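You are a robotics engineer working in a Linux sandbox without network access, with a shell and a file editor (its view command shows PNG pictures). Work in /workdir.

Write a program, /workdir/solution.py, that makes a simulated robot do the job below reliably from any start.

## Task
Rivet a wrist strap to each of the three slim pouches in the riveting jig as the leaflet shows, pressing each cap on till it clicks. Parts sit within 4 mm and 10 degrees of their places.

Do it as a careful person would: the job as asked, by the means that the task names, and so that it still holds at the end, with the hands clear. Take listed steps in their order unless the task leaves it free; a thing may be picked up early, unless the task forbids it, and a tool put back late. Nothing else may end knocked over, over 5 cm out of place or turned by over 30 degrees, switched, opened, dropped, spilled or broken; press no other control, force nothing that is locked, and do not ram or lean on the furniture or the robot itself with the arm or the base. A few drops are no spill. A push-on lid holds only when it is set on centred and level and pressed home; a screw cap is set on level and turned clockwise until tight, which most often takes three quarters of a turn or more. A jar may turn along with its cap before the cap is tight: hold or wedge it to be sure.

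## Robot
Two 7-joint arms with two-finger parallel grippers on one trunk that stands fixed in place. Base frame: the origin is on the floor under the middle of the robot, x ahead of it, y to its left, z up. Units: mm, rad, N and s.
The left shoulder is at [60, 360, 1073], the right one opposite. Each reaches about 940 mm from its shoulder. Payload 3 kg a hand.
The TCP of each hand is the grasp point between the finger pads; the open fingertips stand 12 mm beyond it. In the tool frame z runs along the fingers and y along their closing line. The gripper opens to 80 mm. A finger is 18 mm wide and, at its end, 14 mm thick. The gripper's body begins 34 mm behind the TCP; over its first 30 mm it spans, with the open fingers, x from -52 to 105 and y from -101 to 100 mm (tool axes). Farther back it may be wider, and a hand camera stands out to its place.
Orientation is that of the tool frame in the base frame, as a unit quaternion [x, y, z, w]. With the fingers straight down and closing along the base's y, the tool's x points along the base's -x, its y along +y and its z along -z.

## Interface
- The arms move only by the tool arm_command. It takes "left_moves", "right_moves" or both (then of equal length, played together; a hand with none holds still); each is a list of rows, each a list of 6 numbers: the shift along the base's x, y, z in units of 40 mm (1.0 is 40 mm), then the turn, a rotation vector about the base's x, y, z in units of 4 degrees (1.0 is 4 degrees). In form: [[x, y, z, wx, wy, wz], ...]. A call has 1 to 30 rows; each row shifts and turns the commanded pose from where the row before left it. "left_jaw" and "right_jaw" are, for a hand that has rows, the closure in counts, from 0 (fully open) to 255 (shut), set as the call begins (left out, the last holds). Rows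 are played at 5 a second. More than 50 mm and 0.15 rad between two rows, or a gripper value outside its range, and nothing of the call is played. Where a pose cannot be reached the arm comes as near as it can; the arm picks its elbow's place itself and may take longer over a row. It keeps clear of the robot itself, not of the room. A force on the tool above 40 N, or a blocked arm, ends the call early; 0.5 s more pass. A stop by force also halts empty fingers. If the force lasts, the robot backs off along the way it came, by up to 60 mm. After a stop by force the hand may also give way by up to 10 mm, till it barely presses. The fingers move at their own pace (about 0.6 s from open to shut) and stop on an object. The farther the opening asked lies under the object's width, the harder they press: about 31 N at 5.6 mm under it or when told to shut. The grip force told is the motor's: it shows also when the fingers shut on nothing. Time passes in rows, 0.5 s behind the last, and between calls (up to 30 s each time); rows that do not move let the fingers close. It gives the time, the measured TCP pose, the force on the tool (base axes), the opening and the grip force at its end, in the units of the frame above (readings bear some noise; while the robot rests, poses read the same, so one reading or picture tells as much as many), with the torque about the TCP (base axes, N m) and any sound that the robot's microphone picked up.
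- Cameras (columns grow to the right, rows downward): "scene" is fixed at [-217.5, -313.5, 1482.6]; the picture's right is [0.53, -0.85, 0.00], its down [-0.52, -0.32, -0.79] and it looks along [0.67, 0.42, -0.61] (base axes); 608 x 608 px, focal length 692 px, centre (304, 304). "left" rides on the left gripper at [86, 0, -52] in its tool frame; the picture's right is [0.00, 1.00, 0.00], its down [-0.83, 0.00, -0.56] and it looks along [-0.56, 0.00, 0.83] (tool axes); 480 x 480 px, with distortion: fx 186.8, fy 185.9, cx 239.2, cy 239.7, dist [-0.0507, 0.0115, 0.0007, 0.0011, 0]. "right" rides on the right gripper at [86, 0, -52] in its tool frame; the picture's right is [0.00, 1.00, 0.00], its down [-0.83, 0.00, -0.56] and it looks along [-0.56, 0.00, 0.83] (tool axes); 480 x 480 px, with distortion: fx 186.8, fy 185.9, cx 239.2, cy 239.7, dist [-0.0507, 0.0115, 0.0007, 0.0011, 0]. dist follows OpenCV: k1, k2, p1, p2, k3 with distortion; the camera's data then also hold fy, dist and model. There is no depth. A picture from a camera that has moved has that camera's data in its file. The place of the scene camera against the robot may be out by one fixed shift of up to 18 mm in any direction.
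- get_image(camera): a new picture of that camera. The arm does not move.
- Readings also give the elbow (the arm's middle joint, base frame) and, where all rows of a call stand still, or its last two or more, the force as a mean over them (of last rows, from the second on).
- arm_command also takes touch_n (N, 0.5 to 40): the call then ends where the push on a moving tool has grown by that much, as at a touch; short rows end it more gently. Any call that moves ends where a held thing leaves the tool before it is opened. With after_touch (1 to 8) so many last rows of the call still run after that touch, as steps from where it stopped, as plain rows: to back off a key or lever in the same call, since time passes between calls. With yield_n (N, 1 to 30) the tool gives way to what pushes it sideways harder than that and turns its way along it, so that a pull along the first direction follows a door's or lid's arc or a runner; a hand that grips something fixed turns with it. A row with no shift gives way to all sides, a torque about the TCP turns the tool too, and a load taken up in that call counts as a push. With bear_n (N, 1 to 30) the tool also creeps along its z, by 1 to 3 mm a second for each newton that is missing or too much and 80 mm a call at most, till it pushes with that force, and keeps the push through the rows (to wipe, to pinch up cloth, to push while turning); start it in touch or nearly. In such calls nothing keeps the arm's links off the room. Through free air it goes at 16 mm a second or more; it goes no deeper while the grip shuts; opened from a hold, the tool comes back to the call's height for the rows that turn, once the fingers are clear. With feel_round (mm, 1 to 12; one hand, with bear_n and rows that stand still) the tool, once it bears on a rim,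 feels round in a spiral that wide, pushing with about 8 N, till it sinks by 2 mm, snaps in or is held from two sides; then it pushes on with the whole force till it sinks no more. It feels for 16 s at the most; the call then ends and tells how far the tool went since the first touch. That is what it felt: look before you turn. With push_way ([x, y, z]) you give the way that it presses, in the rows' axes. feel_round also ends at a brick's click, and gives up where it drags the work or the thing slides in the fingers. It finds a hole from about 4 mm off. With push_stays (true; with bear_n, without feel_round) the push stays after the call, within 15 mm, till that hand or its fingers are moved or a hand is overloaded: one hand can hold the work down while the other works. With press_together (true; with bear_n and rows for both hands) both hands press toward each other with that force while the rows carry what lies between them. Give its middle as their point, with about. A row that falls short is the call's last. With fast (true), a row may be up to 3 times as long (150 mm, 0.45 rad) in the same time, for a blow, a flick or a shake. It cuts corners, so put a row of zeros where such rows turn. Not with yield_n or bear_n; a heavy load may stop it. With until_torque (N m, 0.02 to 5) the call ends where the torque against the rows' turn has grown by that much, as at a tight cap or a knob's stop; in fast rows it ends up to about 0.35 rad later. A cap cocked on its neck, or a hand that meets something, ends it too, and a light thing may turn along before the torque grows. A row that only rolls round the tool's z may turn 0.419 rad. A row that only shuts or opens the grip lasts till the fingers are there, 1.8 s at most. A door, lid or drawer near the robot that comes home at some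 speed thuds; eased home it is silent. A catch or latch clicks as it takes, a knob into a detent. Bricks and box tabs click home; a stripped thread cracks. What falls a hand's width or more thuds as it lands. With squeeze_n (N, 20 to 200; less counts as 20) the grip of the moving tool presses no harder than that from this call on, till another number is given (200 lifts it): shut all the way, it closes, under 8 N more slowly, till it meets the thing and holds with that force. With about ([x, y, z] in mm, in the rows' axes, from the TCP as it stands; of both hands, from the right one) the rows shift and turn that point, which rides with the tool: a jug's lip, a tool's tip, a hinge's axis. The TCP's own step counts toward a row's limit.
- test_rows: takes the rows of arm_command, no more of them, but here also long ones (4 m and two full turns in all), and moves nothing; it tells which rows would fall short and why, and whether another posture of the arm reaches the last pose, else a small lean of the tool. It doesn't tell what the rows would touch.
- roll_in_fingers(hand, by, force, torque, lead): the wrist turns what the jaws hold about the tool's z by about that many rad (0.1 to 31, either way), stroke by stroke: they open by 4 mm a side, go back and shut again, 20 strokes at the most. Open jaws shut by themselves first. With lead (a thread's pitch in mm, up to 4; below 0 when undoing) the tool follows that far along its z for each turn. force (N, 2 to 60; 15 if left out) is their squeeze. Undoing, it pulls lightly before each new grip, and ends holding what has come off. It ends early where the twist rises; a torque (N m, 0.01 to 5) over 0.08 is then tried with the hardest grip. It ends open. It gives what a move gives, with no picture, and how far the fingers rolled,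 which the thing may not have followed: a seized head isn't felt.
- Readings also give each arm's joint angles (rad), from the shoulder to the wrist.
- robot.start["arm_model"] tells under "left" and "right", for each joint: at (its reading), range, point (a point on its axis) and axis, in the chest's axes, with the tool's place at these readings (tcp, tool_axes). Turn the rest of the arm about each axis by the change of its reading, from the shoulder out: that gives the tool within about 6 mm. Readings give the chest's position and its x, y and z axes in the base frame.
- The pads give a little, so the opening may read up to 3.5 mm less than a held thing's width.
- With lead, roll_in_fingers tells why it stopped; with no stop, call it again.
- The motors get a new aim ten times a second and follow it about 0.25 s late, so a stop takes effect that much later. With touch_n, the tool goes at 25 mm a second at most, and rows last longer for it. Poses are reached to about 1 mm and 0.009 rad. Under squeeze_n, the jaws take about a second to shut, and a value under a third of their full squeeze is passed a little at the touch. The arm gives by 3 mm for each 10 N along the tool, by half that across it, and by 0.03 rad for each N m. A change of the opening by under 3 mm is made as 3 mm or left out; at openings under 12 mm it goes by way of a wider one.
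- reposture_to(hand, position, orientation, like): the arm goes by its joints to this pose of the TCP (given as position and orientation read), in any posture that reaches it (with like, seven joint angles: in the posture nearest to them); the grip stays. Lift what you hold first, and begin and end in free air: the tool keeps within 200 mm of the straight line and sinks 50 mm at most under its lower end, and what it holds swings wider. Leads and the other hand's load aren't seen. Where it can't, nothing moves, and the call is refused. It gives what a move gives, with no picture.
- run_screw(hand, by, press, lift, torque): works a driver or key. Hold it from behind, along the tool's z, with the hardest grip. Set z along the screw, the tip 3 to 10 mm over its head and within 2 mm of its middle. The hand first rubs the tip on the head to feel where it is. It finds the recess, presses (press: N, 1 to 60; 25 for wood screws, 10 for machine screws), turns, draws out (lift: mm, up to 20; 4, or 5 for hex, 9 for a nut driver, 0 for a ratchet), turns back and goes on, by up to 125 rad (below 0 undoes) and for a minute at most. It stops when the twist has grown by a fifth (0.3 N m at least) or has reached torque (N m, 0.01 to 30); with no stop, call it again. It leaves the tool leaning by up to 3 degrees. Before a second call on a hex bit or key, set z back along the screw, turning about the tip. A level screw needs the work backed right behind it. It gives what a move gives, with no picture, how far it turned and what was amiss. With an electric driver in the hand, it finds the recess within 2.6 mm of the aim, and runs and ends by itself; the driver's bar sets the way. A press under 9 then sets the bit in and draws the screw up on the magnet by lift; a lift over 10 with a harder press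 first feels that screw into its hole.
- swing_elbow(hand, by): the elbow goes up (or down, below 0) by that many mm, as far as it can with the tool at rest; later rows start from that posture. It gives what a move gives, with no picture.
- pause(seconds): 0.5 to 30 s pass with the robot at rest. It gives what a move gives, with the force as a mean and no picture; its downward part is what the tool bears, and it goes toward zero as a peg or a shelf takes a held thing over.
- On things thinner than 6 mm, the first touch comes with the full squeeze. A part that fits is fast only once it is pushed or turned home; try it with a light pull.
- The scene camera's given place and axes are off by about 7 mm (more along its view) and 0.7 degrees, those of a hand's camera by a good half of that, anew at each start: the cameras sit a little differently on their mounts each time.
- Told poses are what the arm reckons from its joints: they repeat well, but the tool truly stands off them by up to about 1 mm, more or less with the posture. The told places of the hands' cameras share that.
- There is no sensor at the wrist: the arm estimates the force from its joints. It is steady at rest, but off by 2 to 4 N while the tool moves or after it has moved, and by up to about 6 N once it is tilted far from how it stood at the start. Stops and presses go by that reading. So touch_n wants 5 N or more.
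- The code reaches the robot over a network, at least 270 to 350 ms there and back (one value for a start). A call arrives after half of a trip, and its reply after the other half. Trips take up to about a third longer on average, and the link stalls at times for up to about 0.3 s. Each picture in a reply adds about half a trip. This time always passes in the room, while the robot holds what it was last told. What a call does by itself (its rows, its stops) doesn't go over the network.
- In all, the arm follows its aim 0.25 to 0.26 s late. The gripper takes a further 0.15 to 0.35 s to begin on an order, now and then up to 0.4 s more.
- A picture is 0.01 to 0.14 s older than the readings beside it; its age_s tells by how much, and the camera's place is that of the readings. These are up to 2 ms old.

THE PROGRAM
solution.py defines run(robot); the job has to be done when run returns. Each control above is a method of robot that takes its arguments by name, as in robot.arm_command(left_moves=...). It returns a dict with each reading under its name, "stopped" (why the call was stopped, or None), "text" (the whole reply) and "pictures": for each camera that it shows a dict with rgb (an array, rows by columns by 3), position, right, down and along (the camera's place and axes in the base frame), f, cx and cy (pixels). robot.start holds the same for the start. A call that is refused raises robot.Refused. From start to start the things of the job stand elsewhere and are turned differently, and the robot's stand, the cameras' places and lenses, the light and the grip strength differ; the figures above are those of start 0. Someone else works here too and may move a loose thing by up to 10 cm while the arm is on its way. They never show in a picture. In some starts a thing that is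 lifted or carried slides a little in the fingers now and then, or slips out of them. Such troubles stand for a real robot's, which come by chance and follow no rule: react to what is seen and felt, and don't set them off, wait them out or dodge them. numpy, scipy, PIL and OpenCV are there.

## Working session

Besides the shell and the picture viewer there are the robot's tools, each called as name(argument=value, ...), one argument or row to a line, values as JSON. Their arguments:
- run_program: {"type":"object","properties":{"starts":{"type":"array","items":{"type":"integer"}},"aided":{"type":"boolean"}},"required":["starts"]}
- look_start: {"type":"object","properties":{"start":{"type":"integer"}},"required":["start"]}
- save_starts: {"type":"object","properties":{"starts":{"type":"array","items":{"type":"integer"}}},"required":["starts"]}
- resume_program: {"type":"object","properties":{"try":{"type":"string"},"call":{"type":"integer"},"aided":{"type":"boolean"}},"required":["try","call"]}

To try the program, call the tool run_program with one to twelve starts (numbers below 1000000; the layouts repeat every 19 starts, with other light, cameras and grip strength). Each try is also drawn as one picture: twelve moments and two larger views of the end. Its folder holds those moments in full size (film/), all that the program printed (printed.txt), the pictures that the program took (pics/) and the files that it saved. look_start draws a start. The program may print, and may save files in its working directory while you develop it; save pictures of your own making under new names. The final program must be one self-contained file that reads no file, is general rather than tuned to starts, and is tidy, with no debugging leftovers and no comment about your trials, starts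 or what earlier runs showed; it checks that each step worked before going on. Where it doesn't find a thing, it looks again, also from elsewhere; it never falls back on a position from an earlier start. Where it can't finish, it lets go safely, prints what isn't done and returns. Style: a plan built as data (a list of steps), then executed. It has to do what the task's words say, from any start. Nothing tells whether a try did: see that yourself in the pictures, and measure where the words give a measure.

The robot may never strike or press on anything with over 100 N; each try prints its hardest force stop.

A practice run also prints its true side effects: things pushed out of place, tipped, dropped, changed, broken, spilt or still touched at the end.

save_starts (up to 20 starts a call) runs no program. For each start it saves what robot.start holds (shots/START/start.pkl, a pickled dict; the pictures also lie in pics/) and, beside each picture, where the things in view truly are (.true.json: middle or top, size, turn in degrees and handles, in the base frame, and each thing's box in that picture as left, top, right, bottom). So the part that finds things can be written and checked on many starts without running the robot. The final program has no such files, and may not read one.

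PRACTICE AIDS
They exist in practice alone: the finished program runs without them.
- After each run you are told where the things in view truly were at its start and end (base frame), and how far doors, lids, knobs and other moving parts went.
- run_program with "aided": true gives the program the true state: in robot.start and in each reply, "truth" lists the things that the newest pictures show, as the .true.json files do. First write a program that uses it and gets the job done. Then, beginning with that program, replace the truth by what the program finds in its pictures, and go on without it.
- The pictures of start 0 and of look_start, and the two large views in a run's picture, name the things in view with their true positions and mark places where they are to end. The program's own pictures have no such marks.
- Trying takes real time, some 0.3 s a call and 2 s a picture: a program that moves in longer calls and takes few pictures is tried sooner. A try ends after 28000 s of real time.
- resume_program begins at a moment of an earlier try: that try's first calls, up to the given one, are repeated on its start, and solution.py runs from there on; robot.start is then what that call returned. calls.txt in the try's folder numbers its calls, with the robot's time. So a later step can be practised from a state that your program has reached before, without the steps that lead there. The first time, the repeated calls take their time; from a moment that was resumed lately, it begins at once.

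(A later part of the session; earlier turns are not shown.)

```bash
cd /workdir && cat src/e_room.py src/f_finding.py
```

```text
# ---------------------------------------------------------------- keeping clear
# A solid is a list of boxes; a box is the frame at its middle and its half sizes.

def box(low, high, base=np.eye(4)):
    low, high = np.array(low, float), np.array(high, float)
    return base @ frame((low + high) / 2), np.abs(high - low) / 2


def placed(base, solid):
    return [(base @ middle, half) for middle, half in solid]


def round_box(radius, low, high):
    """An upright cylinder, as the four boxes that make up an octagon."""
    return [box((-radius, -0.415 * radius, low), (radius, 0.415 * radius, high), level(0, 0, 0, yaw)) for yaw in (0, 45, 90, 135)]


LEAFLET = frame((112, 0, 0), turn(0, 21.3, 0))
LEAFLET_HALF = 210.0
TALL_THINGS = [
    box((-1, -LEAFLET_HALF, 0), (4, LEAFLET_HALF, 320), LEAFLET),
    box((0, -120, 0), (130, 120, 320), LEAFLET),
    box((233, -2000, -500), (900, 2000, 2000)),
    box((187, -2000, -500), (900, -485, 2000)),
]
JIG_SOLID = [box((-PLATE[0], -PLATE[1], 0), PLATE), box((112, -LEAFLET_HALF, 0), (233, LEAFLET_HALF, 3))] + [
    part for y in ANVIL_YS for part in (
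        box((ANVIL_X - 10, y - 10, 0), (ANVIL_X + 10, y + 10, ANVIL_TOP)), box((-101, y - 12, 0), (-82, y + 12, 28)),
        box((75, y - 25, 0), (81, y - 19, 28)), box((75, y + 42, 0), (81, y + 48, 28)))]
BOARD_SOLID = [box((-BOARD[0], -BOARD[1], 0), BOARD)] + [
    part for y in BOARD_ROWS for part in (
        box((CAP_X - 4, y - 4, 0), (CAP_X + 4, y + 4, CAP_Z + 3)), box((-96, y - 8, 0), (TAB_X - 3, y + 8, TAB_Z)),
        box((-9, y - 9, 0), (9, y + 9, BOARD[2] + 2)))]
SOLIDS = {
    'post': [box((-6, -6, 0), (6, 6, POST_HEAD)), box((-2, -2, 0), (2, 2, POST_LENGTH))],
    'pouch': [box((11, *POUCH_LOW[1:]), POUCH_HIGH), box((*POUCH_LOW[:2], FLAP_LOW), (11, POUCH_HIGH[1], FLAP_TOP))],
    'tab': [box((-55, -11, 0), (11, 11, 5)), box((-100, -12, -12), (-55, 12, 5)), box((-175, -21, -21), (-100, 21, 0))],
    'cap': [box((-6.6, -6.6, 0), (6.6, 6.6, 7))],
}
HAND_SOLID = [
    box((-20, -103, -107), (20, 103, -34)), box((-32, -32, -112), (32, 32, -88)),
    box((-52, -17, -81), (-20, 17, -44)),
    box((77, -13, -83), (112, 13, -48)), box((20, -6, -101), (80, 6, -70)),
    box((-31, -93, -153), (31, -30, -110)), box((-7, 30, -128), (7, 104, -106)),
] + round_box(45, -300, -110)
FINGER_STEPS = ((9, 0, 14.3, -6, FINGERTIP), (10.5, 7, 21, -18, -6), (10.5, 10, 30, -36, -18))
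WRIST_BACK, WRIST_OFFSET, WRIST_HALF = 207.0, 88.0, (58.0, 135.0, 58.0)


def hand_solid(opening):
    return HAND_SOLID + [box((-x, side * (opening / 2 + inner), top), (x, side * (opening / 2 + outer), tip))
                         for x, inner, outer, top, tip in FINGER_STEPS for side in (1, -1)]


def wrist_frame(hand, tool):
    """Where the forearm ends; y runs along the axis of the joint there."""
    flange = apply(tool, (0, 0, -WRIST_BACK))
    axis = unit(np.cross(tool[:3, 2], (hand.shoulder - flange) * (1, 1, 0)))
    inward = np.cross(axis, tool[:3, 2])
    return frame(flange + WRIST_OFFSET * inward, np.c_[inward, axis, tool[:3, 2]])


def reach_margin(hand, pose):
    """How much the elbow and the wrist have to spare in this pose; below zero it is out of reach."""
    arm = wrist_frame(hand, tool_frame(pose))[:3, 3] - hand.shoulder
    length, twist = np.linalg.norm(arm), (pose[3] - heading(arm)) * hand.side
    return min(length - 215, 695 - length, 3 * (twist + 200), 3 * (110 - twist))


def separation(frames, halves, solid):
    """For each of a stack of solids a lower bound on its distance from another solid."""
    others, sizes = np.array([middle for middle, _ in solid]), np.array([half for _, half in solid])
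    axes = frames[:, :, None, :3, :3].swapaxes(-1, -2)
    cosines = axes @ others[:, :3, :3]
    offset = (axes @ (others[:, :3, 3] - frames[:, :, None, :3, 3])[..., None])[..., 0]
    a, b, spread = halves[:, None, :, None], sizes[:, None, :], np.abs(cosines)
    faces = np.maximum(np.abs(offset) - a[..., 0] - (spread * b).sum(-1),
                       np.abs((offset[..., None] * cosines).sum(-2)) - sizes - (spread * a).sum(-2))
    one, two = [1, 2, 0], [2, 0, 1]
    edges = (np.abs(offset[..., two, None] * cosines[..., one, :] - offset[..., one, None] * cosines[..., two, :])
             - a[..., one, :] * spread[..., two, :] - a[..., two, :] * spread[..., one, :]
             - b[..., one] * spread[..., two] - b[..., two] * spread[..., one]) / np.sqrt(np.maximum(1 - spread ** 2, 1e-4))
    return np.maximum(faces.max(-1), np.where(spread < 0.999, edges, -np.inf).max((-1, -2))).min((1, 2))


def near(solid, point, distance):
    """The boxes of a solid that come within a horizontal distance of a point."""
    return [(middle, half) for middle, half in solid if apart(middle[:3, 3], point) - np.linalg.norm(half) < distance]


class Part:
    """A loose thing as last seen. `state` is 'loose', 'held' or 'fitted'."""

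    def __init__(self, kind, place):
        self.kind, self.frame, self.state = kind, place, 'loose'

    @property
    def position(self):
        return self.frame[:3, 3]


class Room:
    """What stands in the hands' way."""

    def __init__(self, jig):
        self.jig, self.board, self.parts = jig, None, []

    @property
    def table(self):
        return self.jig[2, 3]

    def low_things(self, but=None):
        solid = placed(self.jig, [box((-230, -490, -50), (233, 700, 0))] + JIG_SOLID)
        if self.board is not None:
            solid += placed(self.board, BOARD_SOLID)
        for part in self.parts:
            if part is not but and part.state != 'held':
                solid += placed(part.frame, SOLIDS[part.kind])
        return solid

    def gaps(self, hand, poses, opening, load=(), but=None):
        """For each pose the distance from the tall things, and from the table and what lies on it."""
        solid = hand_solid(opening) + list(load)
        tools = np.array([tool_frame(pose) for pose in poses])
        frames = tools[:, None] @ np.array([middle for middle, _ in solid])
        frames = np.concatenate([frames, [[wrist_frame(hand, tool)] for tool in tools]], 1)
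        halves = np.array([half for _, half in solid] + [WRIST_HALF])
        tall = separation(frames, halves, placed(self.jig, TALL_THINGS))
        bottoms = frames[..., 2, 3] - (np.abs(frames[..., 2, :3]) * halves).sum(-1) - self.table
        low = bottoms.min(1) - LOW_THINGS_TOP
        close = low < 10
        if close.any():
            deep = bottoms.min(0) < LOW_THINGS_TOP + 10
            places = frames[close][:, deep, :3, 3].reshape(-1, 3)
            centre = places.mean(0)
            radius = max(apart(centre, place) for place in places) + np.linalg.norm(halves[deep], axis=1).max() + 10
            low[close] = separation(frames[close][:, deep], halves[deep], near(self.low_things(but), centre, radius))
        return tall, np.minimum(low, 10)

    def passes(self, hand, way, opening, load, but, needs):
        """Whether the hand keeps the needed gaps all along a way."""
        for a, b in zip(way, way[1:]):
            count = 2 + int(max(np.linalg.norm((b - a)[:3]) / 10, np.abs(b - a)[3:].max() / 4))
            poses = np.linspace(a, b, count)
            tall, low = self.gaps(hand, poses, opening, load, but)
            if tall.min() < needs[0] or low.min() < needs[1] or min(reach_margin(hand, pose) for pose in poses) < needs[2]:
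                return False
        return True

    def needs(self, hand, poses, opening, load, but):
        """The gaps to keep near these poses: the usual ones, or less where they leave no more."""
        tall, low = self.gaps(hand, poses, opening, load, but)
        return min(12, tall.min() - 1.5), min(5, low.min() - 0.5), min(-10, *(reach_margin(hand, pose) - 5 for pose in poses))

    def way_out(self, hand, pose, opening, load=(), but=None):
        """Poses that lead from a pose up to the height for crossing, from where the hand can draw back."""
        needs = self.needs(hand, [pose], opening, load, but)
        outward = math.copysign(1, pose[1] - self.jig[1, 3])
        lowest = min(middle[2, 3] - np.abs(middle[2, :3]) @ half for middle, half in placed(tool_frame(pose), hand_solid(opening) + list(load)))
        rise = max(0.0, self.table + LOW_THINGS_TOP + 5 - lowest)
        for back, aside in ((0, 0), (15, 0), (35, 0), (0, 25), (0, 50), (5, 50), (0, 75), (5, 75), (0, 100)):
            beside = pose + (-back, aside * outward, 0, 0, 0)
            way = [pose, beside, raised(beside, rise)]
            drawn = np.r_[min(beside[0], self.jig[0, 3] + 20), way[-1][1:]]
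            if self.passes(hand, way, opening, load, but, needs) and self.passes(hand, [way[-1], drawn], opening, load, but, (*needs[:2], -999)):
                return way
        return None

    def route(self, hand, goal, opening, load=(), but=None):
        """Poses that lead from where the hand is to the goal, over the things and round the leaflet."""
        out, back = self.way_out(hand, hand.pose, opening, load, but), self.way_out(hand, goal, opening, load, but)
        if out and back:
            needs = self.needs(hand, [out[0], out[-1], back[0], back[-1]], opening, load, but)
            if apart(out[0], goal) < 40 and self.passes(hand, [out[0], goal], opening, load, but, needs):
                return [goal]
            for lift, limit in itertools.product((0, 20), (math.inf, 60, 20, -20, -60, -110)):
                ends = [np.r_[min(pose[0], self.jig[0, 3] + limit), raised(pose, lift)[1:]] for pose in (out[-1], back[-1])]
                for bend in ([], [np.r_[self.jig[0, 3] - 20, np.mean(ends, 0)[1:]]]):
                    way = [out[-1], ends[0], *bend, ends[1], back[-1]]
                    if self.passes(hand, way, opening, load, but, needs):
                        way = out + way[1:-1] + back[::-1]
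                        return [b for a, b in zip(way, way[1:]) if np.linalg.norm(b - a) > 0.01] or [goal]
        raise Trouble(f'no clear way for the {hand.name} arm')


# ---------------------------------------------------------------- finding things

STEEL_TINT = (-0.01, -0.055)


def tints(view):
    """Logarithms of red and blue against green, with the gripper's grey body as neutral."""
    logs = np.log(view.smooth + 4)
    tint = np.dstack([logs[..., 0] - logs[..., 1], logs[..., 2] - logs[..., 1]])
    return tint - np.median(tint[-25:].reshape(-1, 2), axis=0)


def redness(view):
    """How much redder than the green table top each pixel is."""
    red = tints(view)[..., 0]
    return red - np.percentile(red[view.hidden == 0], 15)


def darkness(view, width):
    """Logarithm of how much darker each pixel is than what surrounds things of this many pixels."""
    green = np.log(cv2.GaussianBlur(view.rgb[..., 1], (0, 0), 1.0) + 4)
    return cv2.morphologyEx(green, cv2.MORPH_BLACKHAT, np.ones((width, width), np.uint8))


def shine(view):
    """How much each pixel looks like bright steel: grey without being dark, or a small glint."""
    grey = soft(np.linalg.norm(tints(view) - STEEL_TINT, axis=-1), 0.12, 0.04)
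    green = np.log(view.smooth[..., 1] + 4)
    glint = green - np.log(cv2.medianBlur(view.smooth[..., 1].astype(np.uint8), 21) + 4.0)
    return np.minimum(np.maximum(grey, soft(glint, 0.1, 0.4)), soft(darkness(view, 41), 0.75, 0.45))


def soft(values, low, high):
    """From -1 at `low` to 1 at `high`."""
    return np.clip(2 * (values - low) / (high - low) - 1, -1, 1).astype(np.float32)


class Chart:
    """A level grid of cells, onto which pictures are laid as if seen from straight above."""

    def __init__(self, base, xs, ys, z, cell):
        self.cell = cell
        xs, ys = np.arange(*xs, cell), np.arange(*ys, cell)
        self.points = apply(base, np.stack([*np.meshgrid(xs, ys, indexing='ij'), np.full((len(xs), len(ys)), z)], -1))
        self.yaw = yaw_of(base)

    def lay(self, view, image, jig=None):
        """The image's value at each cell, and how finely the picture shows the cell (0: not at all)."""
        seen = apply(inverse(view.camera), self.points)
        uv = view.pixels(seen)
        shown = view.shows(uv) & (np.hypot(seen[..., 0], seen[..., 1]) < 2 * seen[..., 2])
        if jig is not None:
            shown &= ~behind_leaflet(view.camera[:3, 3], self.points, jig)
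        reach = np.linalg.norm(seen, axis=-1)
        return sample(image, uv), shown * (view.camera[2, 3] - self.points[..., 2]) * (200 / reach) ** 3 / 200

    def merge(self, views, feature, jig=None, doubt=1e-3):
        laid = [self.lay(view, feature(view), jig) for view in views]
        return (sum(value * weight for value, weight in laid) / (doubt + sum(weight for _, weight in laid))).astype(np.float32)

    def kernel(self, patches, yaw):
        """Patches are (low corner, high corner, value); later ones cover earlier ones."""
        half = int(max(np.hypot(*np.abs([low, high]).max(0)) for low, high, _ in patches) / self.cell) + 1
        steps = np.arange(-half, half + 1) * self.cell
        local = np.stack(np.meshgrid(steps, steps, indexing='ij'), -1) @ turn(0, 0, yaw)[:2, :2]
        kernel = np.zeros(local.shape[:2], np.float32)
        for low, high, value in patches:
            kernel[((local >= low) & (local <= high)).all(-1)] = value
        for sign in (1, -1):
            kernel[kernel * sign > 0] /= 2 * max(abs(kernel[kernel * sign > 0].sum()), 1)
        return kernel

    def match(self, values, patches, yaws):
        """For each cell the best agreement (up to 1) with a pattern centred there, and its yaw."""
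        stack = np.stack([cv2.filter2D(values, -1, self.kernel(patches, yaw), borderType=cv2.BORDER_CONSTANT) for yaw in yaws])
        return stack.max(0), np.asarray(yaws)[stack.argmax(0)]

    def peaks(self, score, least, spacing, yaws=None):
        """The best places in falling order."""
        score, found = score.copy(), []
        while score.max() > least and len(found) < 12:
            cell = np.unravel_index(score.argmax(), score.shape)
            place = self.points[cell]
            found.append(Found(level(*place, self.yaw + (0 if yaws is None else yaws[cell])), float(score[cell])))
            score[np.linalg.norm(self.points - place, axis=-1) < spacing] = -np.inf
        return found


def behind_leaflet(eye, points, jig):
    local = inverse(jig @ LEAFLET)
    eye, points = apply(local, eye), apply(local, points)
    share = eye[0] / np.minimum(eye[0] - points[..., 0], -1e-6)
    return (points[..., 0] > -5) & (np.abs(eye[1] + share * (points[..., 1] - eye[1])) < LEAFLET_HALF + 5)


def spot_jig(view):
    chart = Chart(np.eye(4), (150, 1000), (-550, 850), TABLE_ABOUT + PLATE[2], 3.0)
    x, y, _ = PLATE
    patches = [((-x - 25, -y - 15), (x - 10, y + 15), -1), ((-x, -y), (x, y), 1)]
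    score, yaws = chart.match(chart.merge([view], lambda v: soft(redness(v), 0.05, 0.17)), patches, span(-15, 15, 3))
    return [Found(found.frame @ level(0, 0, -PLATE[2]), found.support) for found in chart.peaks(score, 0.55, 200, yaws)]


def spot_board(views, jig):
    chart = Chart(jig, (-300, 300), (-650, -100), BOARD[2], 2.5)
    x, y, _ = BOARD
    patches = [((-x - 12, -y - 12), (x + 12, y + 12), -1), ((-x, -y), (x, y), 1)]
    patches += [((TAB_X - 12, row - 9), (TAB_X + 9, row + 9), -1) for row in BOARD_ROWS]
    values = chart.merge(views, lambda v: soft(redness(v), 0.12, 0.24), jig)
    score, yaws = chart.match(values, patches, span(-60, 60, 3))
    return [Found(found.frame @ level(0, 0, -BOARD[2]), found.support) for found in chart.peaks(score, 0.5, 200, yaws)]


def spot_pouches(views, jig):
    """Frames at the pouches' middles; which end has the flap is left open."""
    chart = Chart(jig, *TABLE_TOP, 14.0, 2.5)
    x, y = (np.subtract(POUCH_HIGH, POUCH_LOW) / 2)[:2]
    patches = [((-x - 10, -y - 10), (x + 10, y + 10), -1), ((-x, -y), (x, y), 1)]
    values = chart.merge(views, lambda v: np.minimum(soft(darkness(v, 121), 0.2, 0.6), soft(redness(v), 0.03, 0.1)), jig)
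    score, yaws = chart.match(values, patches, span(-90, 86, 4))
    return [Found(found.frame @ level(0, 0, -14), found.support) for found in chart.peaks(score, 0.5, 55, yaws)]


def spot_steel(views, jig, xs=TABLE_TOP[0], ys=TABLE_TOP[1], height=4.0):
    """Places where something small and steely lies at about this height."""
    chart = Chart(jig, xs, ys, height, 1.5)
    patches = [((-13, -13), (13, 13), -1), ((-8.5, -8.5), (8.5, 8.5), 0), ((-4.6, -4.6), (4.6, 4.6), 1)]
    score, _ = chart.match(chart.merge(views, shine, jig, 0.02), patches, [0])
    return chart, score
```

```bash
cd /workdir && cat dev/mk.sh dev/rec.py dev/xc.py dev/s1.py dev/s2.py dev/data.py dev/lib.py dev/view.py
```

```text
#!/bin/bash
cd /workdir; cat src/[a-y]_*.py dev/rec.py "$@" > solution.py; python -m py_compile solution.py && wc -l solution.py


# ======== development only
import pickle, time, traceback
np.set_printoptions(precision=2, suppress=True, linewidth=220)
LOG, FITS = [], []
import builtins
NOTES = open('notes.txt', 'w')
def say(*a): builtins.print(*a); builtins.print(*a, file=NOTES, flush=True)
def note(*a): builtins.print(*a, file=NOTES, flush=True)
class Recorder:
    def __init__(self, robot):
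        self._r = robot; self.start = robot.start; self.Refused = robot.Refused
        self.truth = robot.start.get('truth'); LOG.append(('start', {}, dict(robot.start))); self.verbose = True
    def __getattr__(self, name):
        def call(**kw):
            rep = getattr(self._r, name)(**kw)
            LOG.append((name, kw, dict(rep)))
            if rep.get('truth'): self.truth = rep['truth']
            if name == 'get_image':
                for p in rep['pictures'].values(): p['index'] = len(LOG) - 1
            elif name != 'test_rows' and (self.verbose or rep.get('stopped')):
                h = 'right' if 'right_moves' in kw else 'left'
                extra = {k: v for k, v in rep.items() if not k.startswith(('left', 'right', 'chest')) and k not in ('time_s', 'text', 'pictures', 'stopped', 'truth')}
                opts = {k: v for k, v in kw.items() if 'moves' not in k}
                note(f'  #{len(LOG)-1} t={rep["time_s"]} {h[0]}', rep[h + '_position'], 'F', rep[h + '_force'], 'w', rep[h + '_gripper_width'], opts or '', (rep['stopped'] or '')[:150], {k[:25]: str(v)[:200] for k, v in extra.items() if not k.startswith('stop')} or '')
            return rep
        return call
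    def things(self, word):
        return [t for t in self.truth if word in t['name'] and 'size' in t]
_View_init = View.__init__
def _init(self, picture, mount, opening):
    _View_init(self, picture, mount, opening); self.index = picture.get('index', 0)
View.__init__ = _init
_locate = locate
def locate(views, shape, guess, spread, *a, **k):
    f = _locate(views, shape, guess, spread, *a, **k)
    FITS.append(dict(views=[(v.index, v.mount, v.opening) for v in views], shape=shape.__name__, guess=guess, spread=spread, a=a, k=k, frame=f.frame, support=f.support))
    note(f'  fit{len(FITS)-1} {shape.__name__} pics {[v.index for v in views]} at', f.frame[:3, 3], f'yaw {yaw_of(f.frame):.1f} lean {lean_of(f.frame):.1f} moved', f.frame[:3, 3] - guess[:3, 3], f'support {f.support:.2f}')
    return f
def dev_run(robot, body):
    rec = Recorder(robot)
    try:
        body(rec)
    except Exception:
        say(traceback.format_exc())
    finally:
        pickle.dump(dict(log=LOG, fits=FITS), open('log.pkl', 'wb'))
def cal(hand, jig):
    views = []
    for p, yaw, tilt in (((-85, 0, 200), 0, 0), ((-60, -30, 120), 30, 15), ((-110, 30, 110), -30, 0)):
        hand.go(camera_pose(apply(jig, p), yaw, tilt)); views.append(hand.look())
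    f = calibrate(hand, views, views, jig)
    m = inverse(NOMINAL_MOUNT) @ hand.mount
    print('cal', f.frame[:3, 3], yaw_of(f.frame), f.support, m[:3, 3], Rotation.from_matrix(m[:3, :3]).as_rotvec(degrees=True), 'bias', hand.bias)
    return f.frame
def show(r, word):
    print('   truth', [(t['centre'], t['yaw'], t['tilt']) for t in r.things(word)])
def nearest(r, word, c):
    return min(r.things(word), key=lambda t: apart(t['centre'], c))
XY = (1.5, 1.5, FIXED, FIXED, FIXED, FIXED)
XYA = (1.5, 1.5, FIXED, FIXED, FIXED, 3)
def run(robot): dev_run(robot, body)
def park(hand):
    p = hand.pose
    hand.go((min(p[0], 380), p[1], max(p[2], 1000), p[3], p[4]), (330, 560 * hand.side, 1000, 0, 0))
def vantage(hand, target, jig, yaws=(0, 25, -25, 50, -50, 75, -75), back=60, up=100):
    for extra in (0, 20, 40, 70, 100, 130):
        for yaw in yaws:
            pose = camera_pose(np.array(target) + turn(0, 0, yaw) @ (-back - extra, 0, up), yaw)
            if reaches(hand, pose) and room_gap(hand, pose, jig) > 20:
                return pose
TAGS = []
def snap(hand, tag):
    v = hand.look(); TAGS.append((tag, hand.name, v.index, v.opening)); return v
def cal2(hand, jig):
    views = []
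    dy = 0 if hand.side > 0 else -70
    for p, yaw, tilt in (((-85, 0, 200), 0, 0), ((-60, -30, 120), 30, 15), ((-110, 30, 110), -30, 0)):
        s = -hand.side
        travel(hand, camera_pose(apply(jig, (p[0], p[1] * s + dy, p[2])), yaw * s, tilt), jig); views.append(snap(hand, 'cal'))
    f = calibrate(hand, views, views, jig)
    m = inverse(NOMINAL_MOUNT) @ hand.mount
    note('cal', f.frame[:3, 3], yaw_of(f.frame), f.support, m[:3, 3], Rotation.from_matrix(m[:3, :3]).as_rotvec(degrees=True), 'bias', hand.bias)
    TAGS.append(('mount', hand.name, hand.mount, f.frame))
    return f.frame
def body(r):
    r.verbose = False
    L, R = Hand(r, 'left'), Hand(r, 'right')
    seen = {}
    def keep():
        for t in r.things(''):
            if not any(k[0] == t['name'] and apart(k[1], t['centre']) < 8 for k in seen): seen[(t['name'], tuple(t['centre']))] = t
    try:
        keep(); park(R)
        p = L.pose; L.go((380, p[1], max(p[2], 1000), 0, 0), (380, 165, 1000, 0, 0)); v = snap(L, 'over'); keep()
        v.mount = NOMINAL_MOUNT @ nudge(locate_fingers(v).x); jig = spot_jig(v)[0].frame
        jl = cal2(L, jig)
        for y in (260, 460):
            travel(L, camera_pose(apply(jig, (-110, y, 280)), 0), jig); snap(L, 'pouches'); keep()
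        park(L)
        jr = cal2(R, jig)
        for x, y in ((-190, -60), (-180, -240), (-180, -410), (0, -410), (0, -260)):
            travel(R, camera_pose(apply(jig, (x, y, 170)), 0), jig); snap(R, 'survey'); keep()
        for (name, c), t in list(seen.items()):
            if 'post' in name:
                for yaws, back in (((0, 30, -30, 60, -60, 90, -90), 0), ((40, 60, 20, 0), 65), ((-40, -60, -20, 0), 65)):
                    pose = vantage(R, c, jig, yaws, back)
                    note(name, c, t['tilt'], t['yaw'], pose)
                    if pose is not None:
                        travel(R, pose, jig); snap(R, 'post')
        park(R)
    finally:
        pickle.dump(dict(tags=TAGS, seen=list(seen.values())), open('tags.pkl', 'wb'))
def body(r):
    L, R = Hand(r, 'left'), Hand(r, 'right')
    park(R)
    p = L.pose; L.go((380, p[1], max(p[2], 1000), 0, 0), (380, 165, 1000, 0, 0)); v = snap(L, 'over')
    v.mount = NOMINAL_MOUNT @ nudge(locate_fingers(v).x); jig = spot_jig(v)[0].frame
    try:
        jig = cal2(L, jig); J = jig[:3, 3]
        L.go(raised(L.pose, 150))
        L.go(camera_pose(np.array([400, 200, 1040.]), -90, -50))
        for yaw in (0, 90, -90, -135):
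            R.go((400, -130, 940, yaw, 0)); snap(L, 'hand'); TAGS.append(('pose', R.tool))
        R.go((400, -130, 940, 0, 0)); park(R); L.go(np.r_[L.pose[:3], 0, 0]); park(L)
        jig = cal2(R, jig); J = jig[:3, 3]
        for y, z, yaw, tilt, x0 in ((-350, 45, 0, 0, 155), (-350, 45, 0, -20, 170), (-350, 120, 0, -50, 190), (-330, 45, 90, 0, 105), (-350, 45, 0, -10, 165), (-535, 120, 0, -50, 160)):
            travel(R, (J[0] + 20, J[1] + y, J[2] + z + 40, yaw, tilt), jig)
            R.go((J[0] + x0, J[1] + y, J[2] + z, yaw, tilt), step=20, opening=20)
            s = R.move((J[0] + x0 + 45, J[1] + y, J[2] + z, yaw, tilt), step=1.5, touch_n=6)
            say('touch', yaw, tilt, R.pose[:3] - J, R.reading('force'), R.reading('moment'), (s or '')[:60])
            R.go((J[0] + x0 - 10, J[1] + y, J[2] + z, yaw, tilt), (J[0] + 20, J[1] + y, J[2] + z + 40, yaw, tilt), step=20)
        for x, y, z, yaw, tilt in ((120, -300, 90, 60, 0), (100, -330, 90, 30, -10)):
            travel(R, (J[0] + x, J[1] + y, J[2] + z, yaw, tilt), jig); snap(R, 'leaflet')
    finally:
        pickle.dump(dict(tags=TAGS), open('tags.pkl', 'wb'))
from lib import *
import glob
def surveys():
    out={}
    for d in sorted(glob.glob('/workdir/runs/01[2-4]_*')):
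        try: T=pickle.load(open(d+'/tags.pkl','rb'))
        except Exception: continue
        if not T['tags']: continue
        D=pickle.load(open(d+'/log.pkl','rb'))
        M={t[1]:t for t in T['tags'] if t[0]=='mount'}
        V=[]
        for t in T['tags']:
            if t[0]=='mount': continue
            rep=D['log'][t[2]][2]
            v=View(rep['pictures'][t[1]],M[t[1]][2] if t[1] in M else NOMINAL_MOUNT,t[3]); v.tag=t[0]; v.hand=t[1]; v.truth=rep.get('truth',[]); v.index=t[2]; V.append(v)
        out[int(d.split('start')[-1])]=dict(views=V,jig={h:M[h][3] for h in M},seen=T['seen'],dir=d)
    return out
import glob as _g
for _f in sorted(_g.glob('/workdir/src/[a-y]_*.py')):
    exec(compile(open(_f).read(), _f, 'exec'))
import pickle
from view import *
np.set_printoptions(precision=2,suppress=True,linewidth=200)
def overlay(view, items, box=None, s=5, gain=1.5, pad=12):
    marks=[]
    for k,(outline,placed) in enumerate(items):
        uv,n=trace(view,outline,placed)
        ok=view.shows(uv)
        marks+= [(u,v,[(255,0,0),(0,255,0),(255,255,0),(0,255,255)][k%4] if o else (255,0,255)) for (u,v),o in zip(uv,ok)]
    if box is None:
        a=np.array([m[:2] for m in marks]); c=(a.min(0)+a.max(0))/2; r=int((a.max(0)-a.min(0)).max()/2+pad)
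        box=(int(c[0]-r),int(c[1]-r),int(c[0]+r),int(c[1]+r))
        if s>50: s=s/(2*r)
    import view as V
    return V.grid(view.rgb,box,s,gain,0,marks)
grid=lambda *r: np.array(list(itertools.product(*r)),float)
def ray(v,u,w):
    K=np.array([[v.focal[0],0,v.centre[0]],[0,v.focal[1],v.centre[1]],[0,0,1.]])
    n=cv2.undistortPointsIter(np.array([[[u,w]]],float),K,np.array(v.dist),None,None,(3,30,1e-9))[0,0]
    return v.camera[:3,3],unit(v.camera[:3,:3]@np.r_[n,1])
def onplane(v,u,w,axis,val):
    o,d=ray(v,u,w); return o+d*(val-o[axis])/d[axis]
def cross2(a,b):
    (o,d),(p,e)=a,b; t=np.linalg.solve(np.c_[d[:2],-e[:2]],(p-o)[:2]); return (o+d*t[0])[:2]
import pickle, sys, numpy as np
from PIL import Image, ImageDraw
def load(run): 
    import glob
    return pickle.load(open(glob.glob(f'/workdir/runs/{run:03d}_*/log.pkl')[0],'rb'))
def pic(L,i):
    return list(L[i]['pictures'].values())[0]
def sheet(ims, cols, out, labels=None):
    ims=[Image.fromarray(i) if isinstance(i,np.ndarray) else i for i in ims]
    w=max(i.size[0] for i in ims); h=max(i.size[1] for i in ims)
    W=Image.new('RGB',(w*cols,h*((len(ims)+cols-1)//cols)))
    d=ImageDraw.Draw(W)
    for k,i in enumerate(ims):
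        W.paste(i,((k%cols)*w,(k//cols)*h))
        if labels: d.text(((k%cols)*w+3,(k//cols)*h+3),str(labels[k]),fill=(255,255,0))
    W.save('/workdir/tmp/'+out)
def crop(rgb,box,s,gain=1.):
    im=Image.fromarray(np.clip(rgb*gain,0,255).astype(np.uint8)).crop(box)
    return im.resize((int(im.size[0]*s),int(im.size[1]*s)),Image.BICUBIC)
def grid(rgb,box,s,gain=1.,step=5,marks=None,lines=None):
    im=crop(rgb,box,s,gain); d=ImageDraw.Draw(im)
    f=lambda u,v:((u+.5-box[0])*s,(v+.5-box[1])*s)
    if step:
        for u in range((box[0]//step+1)*step,box[2],step):
            x=f(u,0)[0]; d.line([(x,0),(x,6)],fill=(255,255,0))
            if u%(2*step)==0: d.text((x-8,8),str(u),fill=(255,255,0))
        for v in range((box[1]//step+1)*step,box[3],step):
            y=f(0,v)[1]; d.line([(0,y),(6,y)],fill=(255,255,0))
            if v%(2*step)==0: d.text((8,y-5),str(v),fill=(255,255,0))
    for m in (marks if marks is not None else []):
        x,y=f(*m[:2]); d.ellipse([x-1,y-1,x+1,y+1],fill=(255,0,0) if len(m)<3 else m[2])
    for l in (lines or []):
        d.line([f(*p) for p in l],fill=(0,255,0))
    return im
```

```bash
cd /workdir && cat dev/x3.py dev/x4.py dev/t13.py dev/t12.py dev/ov.py dev/lay.py; ls; nproc; ls runs* tries* 2>/dev/null | head -40
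```

```text
def body(r):
    L, R = Hand(r, 'left'), Hand(r, 'right')
    j = r.things('jig')[0]['centre']; jig = level(j[0], j[1], 740)
    R.go((430, -520, 1000, 0, 0))
    jig = cal(L, jig); T = jig[2, 3]
    a = apply(jig, (ANVIL_X, 0, ANVIL_TOP))
    def pose_for(p, held, yaw=0):
        return np.r_[np.array(p) - tool_frame((0, 0, 0, yaw, 0))[:3, :3] @ held[:3, 3], yaw, 0]
    # post
    c = (289, 116)
    grip = np.array([c[0] + 5, c[1], T + 16, 0, 0])
    travel(L, raised(grip, 22), jig, opening=20); v = L.look()
    p = locate([v], post_shape, level(c[0], c[1], T), XY, 4).frame
    grip[:2] = p[0, 3] + 5, p[1, 3]
    L.go(grip, step=10); L.set_jaws(0, 4); held = inverse(L.tool) @ p
    travel(L, pose_for(a + (0, 0, 14), held), jig, 57, step=25); v = L.look()
    a = locate([v], anvil_shape, level(*a), XY).frame[:3, 3]
    held = inverse(v.tool) @ locate([v], head_shape, v.tool @ held, XY).frame
    L.go(pose_for(a + (0, 0, 1), held), step=5)
    L.send([np.zeros(6)] * 3, bear_n=8, feel_round=3); print('end', apply(L.tool, held[:3, 3]) - a)
    L.set_jaws(20); L.go(raised(L.pose, 22), step=10); v = L.look(); show(r, 'post')
    post = locate([v], post_shape, level(a[0], a[1], T + CUP_FLOOR), XY).frame
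    # pouch
    c = (453, 487)
    for k in range(3):
        t = nearest(r, 'pouch', c); c = t['centre']
        p = level(*c[:2], T, wrap(t['yaw'] + 180)) @ level(-POUCH_MIDDLE[0], -POUCH_MIDDLE[1], 0)
        grip = np.r_[apply(p, (55, POUCH_MIDDLE[1], 15)), yaw_of(p), 0]
        travel(L, raised(grip, 35), jig, opening=76); v = L.look()
        if apart(nearest(r, 'pouch', c)['centre'], c) < 3: break
    p = locate([v], pouch_shape, p, XYA, 4).frame
    grip = np.r_[apply(p, (55, POUCH_MIDDLE[1], 15)), yaw_of(p), 0]
    L.go(grip, step=12); L.set_jaws(0, 5); v = L.look()
    held = inverse(v.tool) @ locate([v], flap_shape, p, (2, 2, 1, 1, 1, 3)).frame
    goal = post[:3, 3].copy(); goal[2] = T + PLATE[2]
    travel(L, pose_for(goal + (0, 0, 26), held), jig, 65, step=25); v = L.look()
    held = inverse(v.tool) @ locate([v], flap_shape, v.tool @ held, (2, 2, 1, 1, 1, 3)).frame
    print('held', held[:3, 3]); show(r, 'pouch')
    yaw = L.pose[3] - yaw_of(L.tool @ held)
    L.go(pose_for(goal + (0, 0, 15), held, yaw), step=5); v = L.look()
    held = inverse(v.tool) @ locate([v], flap_shape, v.tool @ held, (2, 2, 1, 1, 1, 3)).frame
    L.move(pose_for(goal + (0, 0, -3), held, yaw), step=1.5, touch_n=6); print('end', apply(L.tool, held[:3, 3]) - goal)
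    v = L.look(); locate([v], flap_shape, v.tool @ held, (2, 2, 1, 1, 1, 3))
    L.set_jaws(70); L.go(raised(L.pose, 35), step=10); v = L.look(); show(r, 'pouch'); show(r, 'post')
    pouch = locate([v], pouch_shape, level(*goal), XYA).frame
    # tab
    c = (346, 9)
    t = nearest(r, 'tab', c); c = t['centre']
    p = level(*c[:2], T + 21, wrap(t['yaw'] + 180)) @ level(22.5, 0, 0)
    travel(L, camera_pose(apply(p, (-20, 0, 95)), yaw_of(p)), jig, opening=32); v0 = L.look()
    p = locate([v0], tab_shape, p, XYA, 4).frame
    grip = np.r_[apply(p, (-1, 0, 12.3)), yaw_of(p), 0]
    travel(L, raised(grip, 15), jig); v1 = L.look()
    locate([v1], tab_shape, p, XYA)
    p = locate([v0, v1], tab_shape, p, (1, 1, 1, 1, 1, 2)).frame
    L.go(grip, step=6); L.set_jaws(0, 4); v = L.look()
    held = inverse(v.tool) @ locate([v], tab_shape, p, XYA).frame; print('held', held[:3, 3])
    goal = pouch[:3, 3] + (0, 0, FLAP_TOP)
    L.go(raised(L.pose, 20), step=8); v = L.look(); show(r, 'tab')
    locate([v], tab_shape, v.tool @ held, (1, 1, 1, FIXED, 5, 2))
    travel(L, pose_for(goal + (0, 0, 25), held), jig, 85, step=25); v = L.look(); show(r, 'tab'); r.get_image(camera='scene')
    locate([v], tab_shape, v.tool @ held, (1, 1, 1, FIXED, 5, 2))
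    L.go(pose_for(goal + (0, 0, 11), held), step=5); v = L.look()
    L.send([np.zeros(6)] * 3, bear_n=8, feel_round=3); print('end', apply(L.tool, held[:3, 3]) - goal)
    v = L.look(); show(r, 'tab')
    L.set_jaws(34); L.go(raised(L.pose, 25), step=10); v = L.look(); show(r, 'tab'); show(r, 'post')
    locate([v], tab_shape, level(*goal), XYA)
    travel(L, camera_pose(goal + (-20, 0, 95), 0), jig); v = L.look()
    tab = locate([v], tab_shape, level(*goal), XYA).frame
    # cap
    t = nearest(r, 'cap', (465, 17)); c = t['centre']
    p = level(*c[:2], T + 19)
    travel(L, camera_pose(apply(p, (-20, 0, 95)), 0), jig, opening=26); v0 = L.look()
    p = locate([v0], cap_shape, p, XY, 4).frame
    grip = np.r_[apply(p, (0, 0, 13)), 0, 0]
    travel(L, raised(grip, 20), jig); v1 = L.look()
    locate([v1], cap_shape, p, XY)
    L.go(grip, step=6); L.look(); L.set_jaws(0, 4); v = L.look(); held = inverse(v.tool) @ p
    locate([v], cap_shape, p, XY)
    L.go(raised(L.pose, 20), step=5); L.look()
    goal = tab[:3, 3] + (0, 0, TAB_THICK)
    travel(L, pose_for(goal + (0, 0, 22), held), jig, 65, step=25); v = L.look(); show(r, 'cap')
    locate([v], cap_shape, v.tool @ held, XY)
    L.go(pose_for(goal + (0, 0, 7), held), step=5); v = L.look()
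    L.move(pose_for(goal + (0, 0, -3), held), step=1, touch_n=6); print('touch', apply(L.tool, held[:3, 3]) - goal)
    v = L.look(); show(r, 'cap')
    for k in range(12):
        L.send([(0, 0, -1 / 40, 0, 0, 0), np.zeros(6), np.zeros(6)]); print('press', apply(L.tool, held[:3, 3]) - goal, L.reading('mean force'))
        if L.reading('force')[2] > 30: break
    v = L.look(); show(r, 'cap')
    L.go(raised(L.pose, 0.01), step=5) 
    L.set_jaws(26); L.move(raised(L.pose, 30), step=5); L.look()
    for w in ('post', 'pouch', 'tab', 'cap'): show(r, w)
    travel(L, camera_pose(goal + (-20, 0, 95), 0), jig); v = L.look()
def body(r):
    L = Hand(r, 'left')
    L.mount = NOMINAL_MOUNT @ nudge((0.33, -1.03, 6.32, 0.16, -0.51, -0.13)); jig = level(464.9, 265.4, 739.9); T = 739.9
    def pose_for(p, held, yaw=0):
        return np.r_[np.array(p) - tool_frame((0, 0, 0, yaw, 0))[:3, :3] @ held[:3, 3], yaw, 0]
    def all4():
        L.look(); print('   truth', [(w, nearest(r, w, (430, 265))['centre'], nearest(r, w, (430, 265))['tilt']) for w in ('post', 'pouch', 'tab', 'cap')])
    v1 = L.look()
    p = locate([v1], cap_shape, level(464.5, 17, T + 19), XY).frame
    grip = np.r_[apply(p, (0, 0, 14.5)), 0, 0]
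    L.go(grip, step=6); L.set_jaws(0, 4); v = L.look(); held = inverse(v.tool) @ p
    L.go(raised(L.pose, 20), step=5)
    goal = np.array([419.1, 265.0, T + 26.5])
    travel(L, pose_for(goal + (0, 0, 22), held), jig, 65, step=25)
    L.go(pose_for(goal + (0, 0, 7), held), step=5)
    L.move(pose_for(goal + (0, 0, -5), held), step=1, touch_n=5); print('touch', apply(L.tool, held[:3, 3]) - goal)
    L.set_jaws(24); L.go(raised(L.pose, 16), step=6); all4()
    L.go((goal[0], goal[1], T + 52, 0, 0), opening=0); L.set_jaws(0); all4()
    L.move((goal[0], goal[1], T + 40, 0, 0), step=1, touch_n=5)
    n = 0
    for k in range(16):
        L.send([(0, 0, -1 / 40, 0, 0, 0), np.zeros(6), np.zeros(6)]); n += 1
        if L.reading('force')[2] > 33: break
    all4()
    for k in range(n // 2 + 3): L.send([(0, 0, 1 / 40, 0, 0, 0)] * 2)
    L.go(raised(L.pose, 12), step=6, opening=24); all4()
    L.go((goal[0], goal[1], T + 41, 0, 0), step=6); L.set_jaws(0, 4)
    for k in range(8): L.send([(0, 0, 1.1 / 40, 0, 0, 0), np.zeros(6), np.zeros(6)])
    all4()
from lib import *
import view as VV
d=__import__('glob').glob('/workdir/runs/015_*')[0]
T=pickle.load(open(d+'/tags.pkl','rb'))['tags']; D=pickle.load(open(d+'/log.pkl','rb'))
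M={t[1]:t for t in T if t[0]=='mount'}; ims=[]; jig=M['right'][3]; VS=[]
for k,t in enumerate(T):
    if t[0]=='leaflet':
        v=View(D['log'][t[2]][2]['pictures']['right'],M['right'][2],t[3]); VS.append(v)
        P=[(111+.39*z,-210,z) for z in range(0,200,10)]+[(x,-210,0) for x in range(111,235,10)]
        ims.append(VV.grid(v.rgb,(160,160,480,400),3,1.8,10,[tuple(p) for p in v.project(apply(jig,P))]))
if __name__=='__main__': sheet(ims,2,'a.png')
from data import *
S=surveys(); d=S[5]; V=[v for v in d['views'] if v.tag=='survey']; J=d['jig']['right'][:3,3]
print('front-left edge',cross2(ray(V[3],165,350),ray(V[4],30,298))-J[:2], 'wall joint',cross2(ray(V[3],172,340),ray(V[4],60,333))-J[:2])
print('table corner',onplane(V[3],190,306,2,J[2])-J,onplane(V[4],90,302,2,J[2])-J,'near',onplane(V[2],137,49,2,J[2])-J)
print('door foot',onplane(V[2],100,205,2,0)-J,onplane(V[3],100,169,2,0)-J)
print('leaflet foot',onplane(V[4],287,241,2,J[2])-J,'base',onplane(V[4],275,307,2,J[2])-J,onplane(V[3],423,243,2,J[2])-J,onplane(V[3],378,307,2,J[2])-J)
from lib import *
import sys,glob
def getlog(run,start=None):
    return pickle.load(open(sorted(glob.glob(f'/workdir/runs/{run:03d}_*/log.pkl'))[0],'rb'))
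def getview(D,i,mount,opening,hand=None):
    P=D['log'][i][2]['pictures']; v=View(list(P.values())[0] if hand is None else P[hand],mount,opening); v.index=i; return v
def fitpics(D,ks,size=370,gain=1.5,raw=False):
    ims=[];lab=[]
    for k in ks:
        f=D['fits'][k]
        for (i,m,o) in f['views']:
            v=getview(D,i,m,o); placed=inverse(v.camera)@f['frame']
            out=globals()[f['shape']](inverse(placed)[:3,3])
            ims.append(overlay(v,[(out,placed)],None,size,gain)); lab.append(f"{k} {f['shape']} pic{i} {f['support']:.2f}")
    return ims,lab
if __name__=='__main__':
    D=getlog(int(sys.argv[1])); ks=[int(a) for a in sys.argv[2:]] or range(len(D['fits']))
    ims,lab=fitpics(D,ks); sheet(ims,5,'a.png',lab)
import json,glob,pickle,numpy as np
def truth(s):
    T={}
    for f in glob.glob(f'/workdir/shots/{s}/pics/*.true.json'):
        for t in json.load(open(f))['things']:
            T[(t['name'],tuple(t['centre']))]=t
    return list(T.values())
if __name__=='__main__':
  for s in range(19):
    T=truth(s); j=[t for t in T if 'jig' in t['name']][0]; J=np.array(j['centre'][:2])
    st=pickle.load(open(f'/workdir/shots/{s}/start.pkl','rb'))
    b=[t for t in T if 'board' in t['name']][0]
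    print(s,'jig',J,j['yaw'],'board',(np.array(b['centre'][:2])-J),b['yaw']+90,'L',st['left_position'],'R',st['right_position'])
    print('    posts',[(tuple(int(v) for v in np.array(t['centre'][:2])-J),int(t['centre'][2]),t['tilt']) for t in T if 'post' in t['name']])
    print('    pouch',[(tuple(int(v) for v in np.array(t['centre'][:2])-J),int((t['yaw']+360)%360-180),int(t['centre'][2])) for t in T if 'pouch' in t['name']])
__pycache__
dev
pics
runs
shots
solution.py
src
start0
tmp
2
runs:
002_start0
003_start0
004_start0
005_start0
006_start0
007_start0
008_start0
009_start0
010_start0
011_start0
012_start2
012_start6
012_start9
013_start19
013_start20
013_start22
013_start23
013_start24
013_start26
013_start27
013_start29
014_start11
014_start12
014_start13
014_start14
014_start15
014_start16
014_start17
014_start18
014_start21
014_start4
014_start5
015_start6
```

View /workdir/start0/pics/000_scene.png

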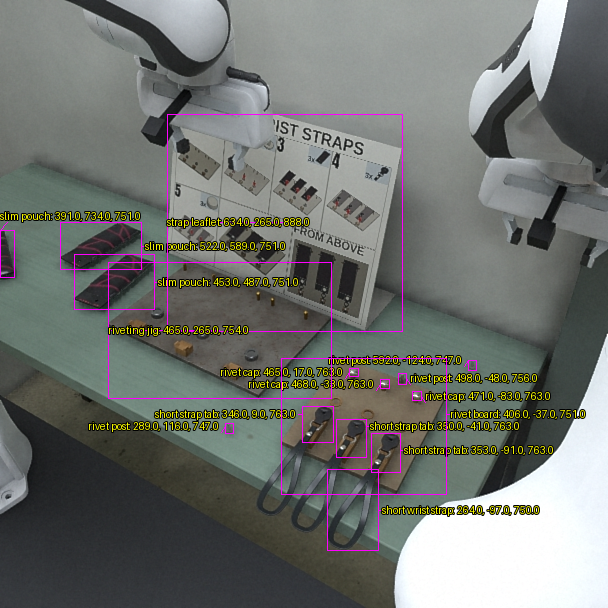

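```bash
cd /workdir/dev && python lay.py; cat t11.py t10.py
```

```text
0 jig [465. 265.] -90.0 board [ -59. -302.] 4.0 L [466.5, 262.1, 1049.9] R [584.9, -190.0, 995.2]
    posts [((-176, -149), 747, 0), ((127, -389), 747, 0), ((33, -313), 756, 0)]
    pouch [((-12, 222), 5, 751), ((57, 324), -4, 751), ((-74, 469), -123, 751)]
1 jig [465. 215.] -90.0 board [  -3. -294.] 0.0 L [542.4, 172.2, 998.9] R [445.1, -192.8, 1034.0]
    posts [((185, -364), 747, 0), ((-151, -48), 747, 0), ((23, -448), 747, 0)]
    pouch [((-50, 228), -8, 751), ((48, 317), 1, 751), ((-66, 507), 4, 751)]
2 jig [465.  65.] -90.0 board [ -44. -337.] 15.0 L [609.4, 0.7, 1015.4] R [463.2, -387.8, 1013.0]
    posts [((-23, -226), 744, 109), ((129, -344), 747, 0), ((-139, -277), 756, 0)]
    pouch [((125, 283), 17, 751), ((-96, 278), 174, 751), ((-34, 445), -8, 751)]
3 jig [465. 115.] -90.0 board [  25. -305.] 0.0 L [406.0, 59.9, 1049.5] R [561.1, -365.4, 1049.4]
    posts [((158, -358), 747, 0), ((-188, -312), 747, 0), ((17, -180), 747, 0)]
    pouch [((-76, 221), -11, 751), ((71, 328), -15, 751), ((-16, 482), 16, 751)]
4 jig [465.  65.] -90.0 board [ -30. -310.] 5.0 L [407.9, 47.9, 1074.6] R [403.9, -425.3, 1057.2]
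    posts [((-84, -430), 747, 0), ((-22, -187), 747, 0), ((78, -244), 744, 109)]
    pouch [((-38, 223), -8, 751), ((124, 337), -9, 751), ((-111, 439), -4, 751)]
5 jig [465. 115.] -90.0 board [   4. -317.] -3.0 L [562.5, 99.2, 1059.2] R [543.2, -341.0, 1057.8]
    posts [((100, -441), 747, 0), ((54, -218), 744, 109), ((-159, -139), 747, 0)]
    pouch [((17, 208), 0, 751), ((128, 337), 6, 751), ((94, 471), 106, 751)]
6 jig [515. 165.] -90.0 board [  25. -305.] 0.0 L [535.2, 146.0, 1021.1] R [587.4, -353.0, 991.1]
    posts [((194, -242), 747, 0), ((-9, -432), 747, 0), ((35, -426), 747, 0)]
    pouch [((-62, 214), 13, 751), ((-68, 329), 10, 751), ((-80, 452), 153, 751)]
7 jig [515.  65.] -90.0 board [  30. -336.] -2.0 L [478.5, 79.5, 986.6] R [539.2, -417.3, 989.5]
    posts [((77, -206), 747, 0), ((18, -186), 747, 0), ((57, -310), 756, 0)]
    pouch [((-11, 212), 5, 751), ((-88, 434), -69, 751), ((125, 453), -29, 751)]
8 jig [465. 165.] -90.0 board [  -8. -305.] 3.0 L [635.1, 161.4, 1071.6] R [601.5, -303.3, 1003.4]
    posts [((-23, -178), 747, 0), ((9, -447), 747, 0), ((119, -294), 747, 0)]
    pouch [((19, 214), 0, 751), ((32, 344), -147, 751), ((11, 498), 19, 751)]
9 jig [615. 115.] -90.0 board [ -57. -282.] -6.0 L [630.2, 186.1, 997.0] R [543.8, -252.1, 1000.1]
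    posts [((-169, 10), 747, 0), ((78, -380), 747, 0)]
    pouch [((8, 238), 11, 751), ((102, 379), -78, 751), ((-87, 404), 71, 751)]
10 jig [565. 165.] -90.0 board [  50. -345.] -12.0 L [499.8, 127.2, 1005.1] R [602.0, -277.7, 1041.7]
    posts [((-148, -393), 747, 0), ((-15, -181), 747, 0), ((147, -328), 756, 0)]
    pouch [((-76, 224), 176, 751), ((-88, 346), 13, 751), ((114, 384), -111, 751)]
11 jig [515. 115.] -90.0 board [ -92. -317.] 6.0 L [479.1, 76.6, 998.0] R [564.7, -273.9, 1015.4]
    posts [((-62, -236), 756, 0), ((15, -265), 744, 109), ((67, -193), 747, 0)]
    pouch [((-34, 227), 13, 751), ((126, 329), 6, 751), ((62, 461), -128, 751)]
12 jig [515. 215.] -90.0 board [ -42. -275.] 17.0 L [581.6, 214.8, 1007.1] R [472.1, -261.1, 1043.2]
    posts [((42, -408), 747, 0), ((-105, -444), 747, 0), ((-55, -209), 756, 0)]
    pouch [((13, 231), 4, 751), ((18, 333), 16, 751), ((78, 476), 41, 751)]
from data import *
S=surveys(); ims=[];lab=[]
d=S[5]; V=[v for v in d['views'] if v.tag=='survey']; J=d['jig']['right'][:3,3]
print('strut',onplane(V[3],438,305,2,J[2]+2)-J,onplane(V[3],455,288,2,J[2]+2)-J)
for s in (15,11,17,21,4):
    d=S[s]; t=[t for t in d['seen'] if 'post' in t['name'] and t['tilt']>5][0]
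    V=sorted([v for v in d['views'] if v.tag in('post','survey')],key=lambda v:np.linalg.norm(v.camera[:3,3]-t['centre']))
    V=[v for v in V if v.shows(v.project(np.array(t['centre'])))][:5]
    for v in V:
        u,w=v.project(np.array(t['centre'])).astype(int)
        ims.append(crop(v.rgb,(u-35,w-35,u+35,w+35),4,1.3)); lab.append(f"{s} {t['tilt']} {np.round(v.camera[:3,3]-t['centre'])}")
sheet(ims,5,'a.png',lab)
from data import *
S=surveys(); ims=[]
def im(v,k=2): return cv2.resize(np.clip(128+127*v[::-1,::-1],0,255).astype(np.uint8),None,fx=k,fy=k,interpolation=cv2.INTER_NEAREST)
for s in (2,9,19,26,22,29,4,6,11,15,17,14):
    d=S[s]; V=d['views']; jig=d['jig']['right']
    ch,sc=spot_steel([v for v in V if v.tag=='survey'],jig,(-230,235),(-490,100),6)
    I=Image.fromarray(im(sc*3-1,1)).convert('RGB'); dr=ImageDraw.Draw(I)
    for t in d['seen']:
        if 'post' in t['name']:
            p=apply(inverse(jig),t['centre']); u,w=(100-p[1])/1.5,(235-p[0])/1.5; dr.ellipse([u-10,w-10,u+10,w+10],outline=(255,0,0))
    ims.append(I)
sheet(ims,4,'a.png')Traceback (most recent call last):
  File "/workdir/dev/lay.py", line 12, in <module>
    b=[t for t in T if 'board' in t['name']][0]
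      ~~~~~~~~~~~~~~~~~~~~~~~~~~~~~~~~~~~~~~^^^
IndexError: list index out of range
```

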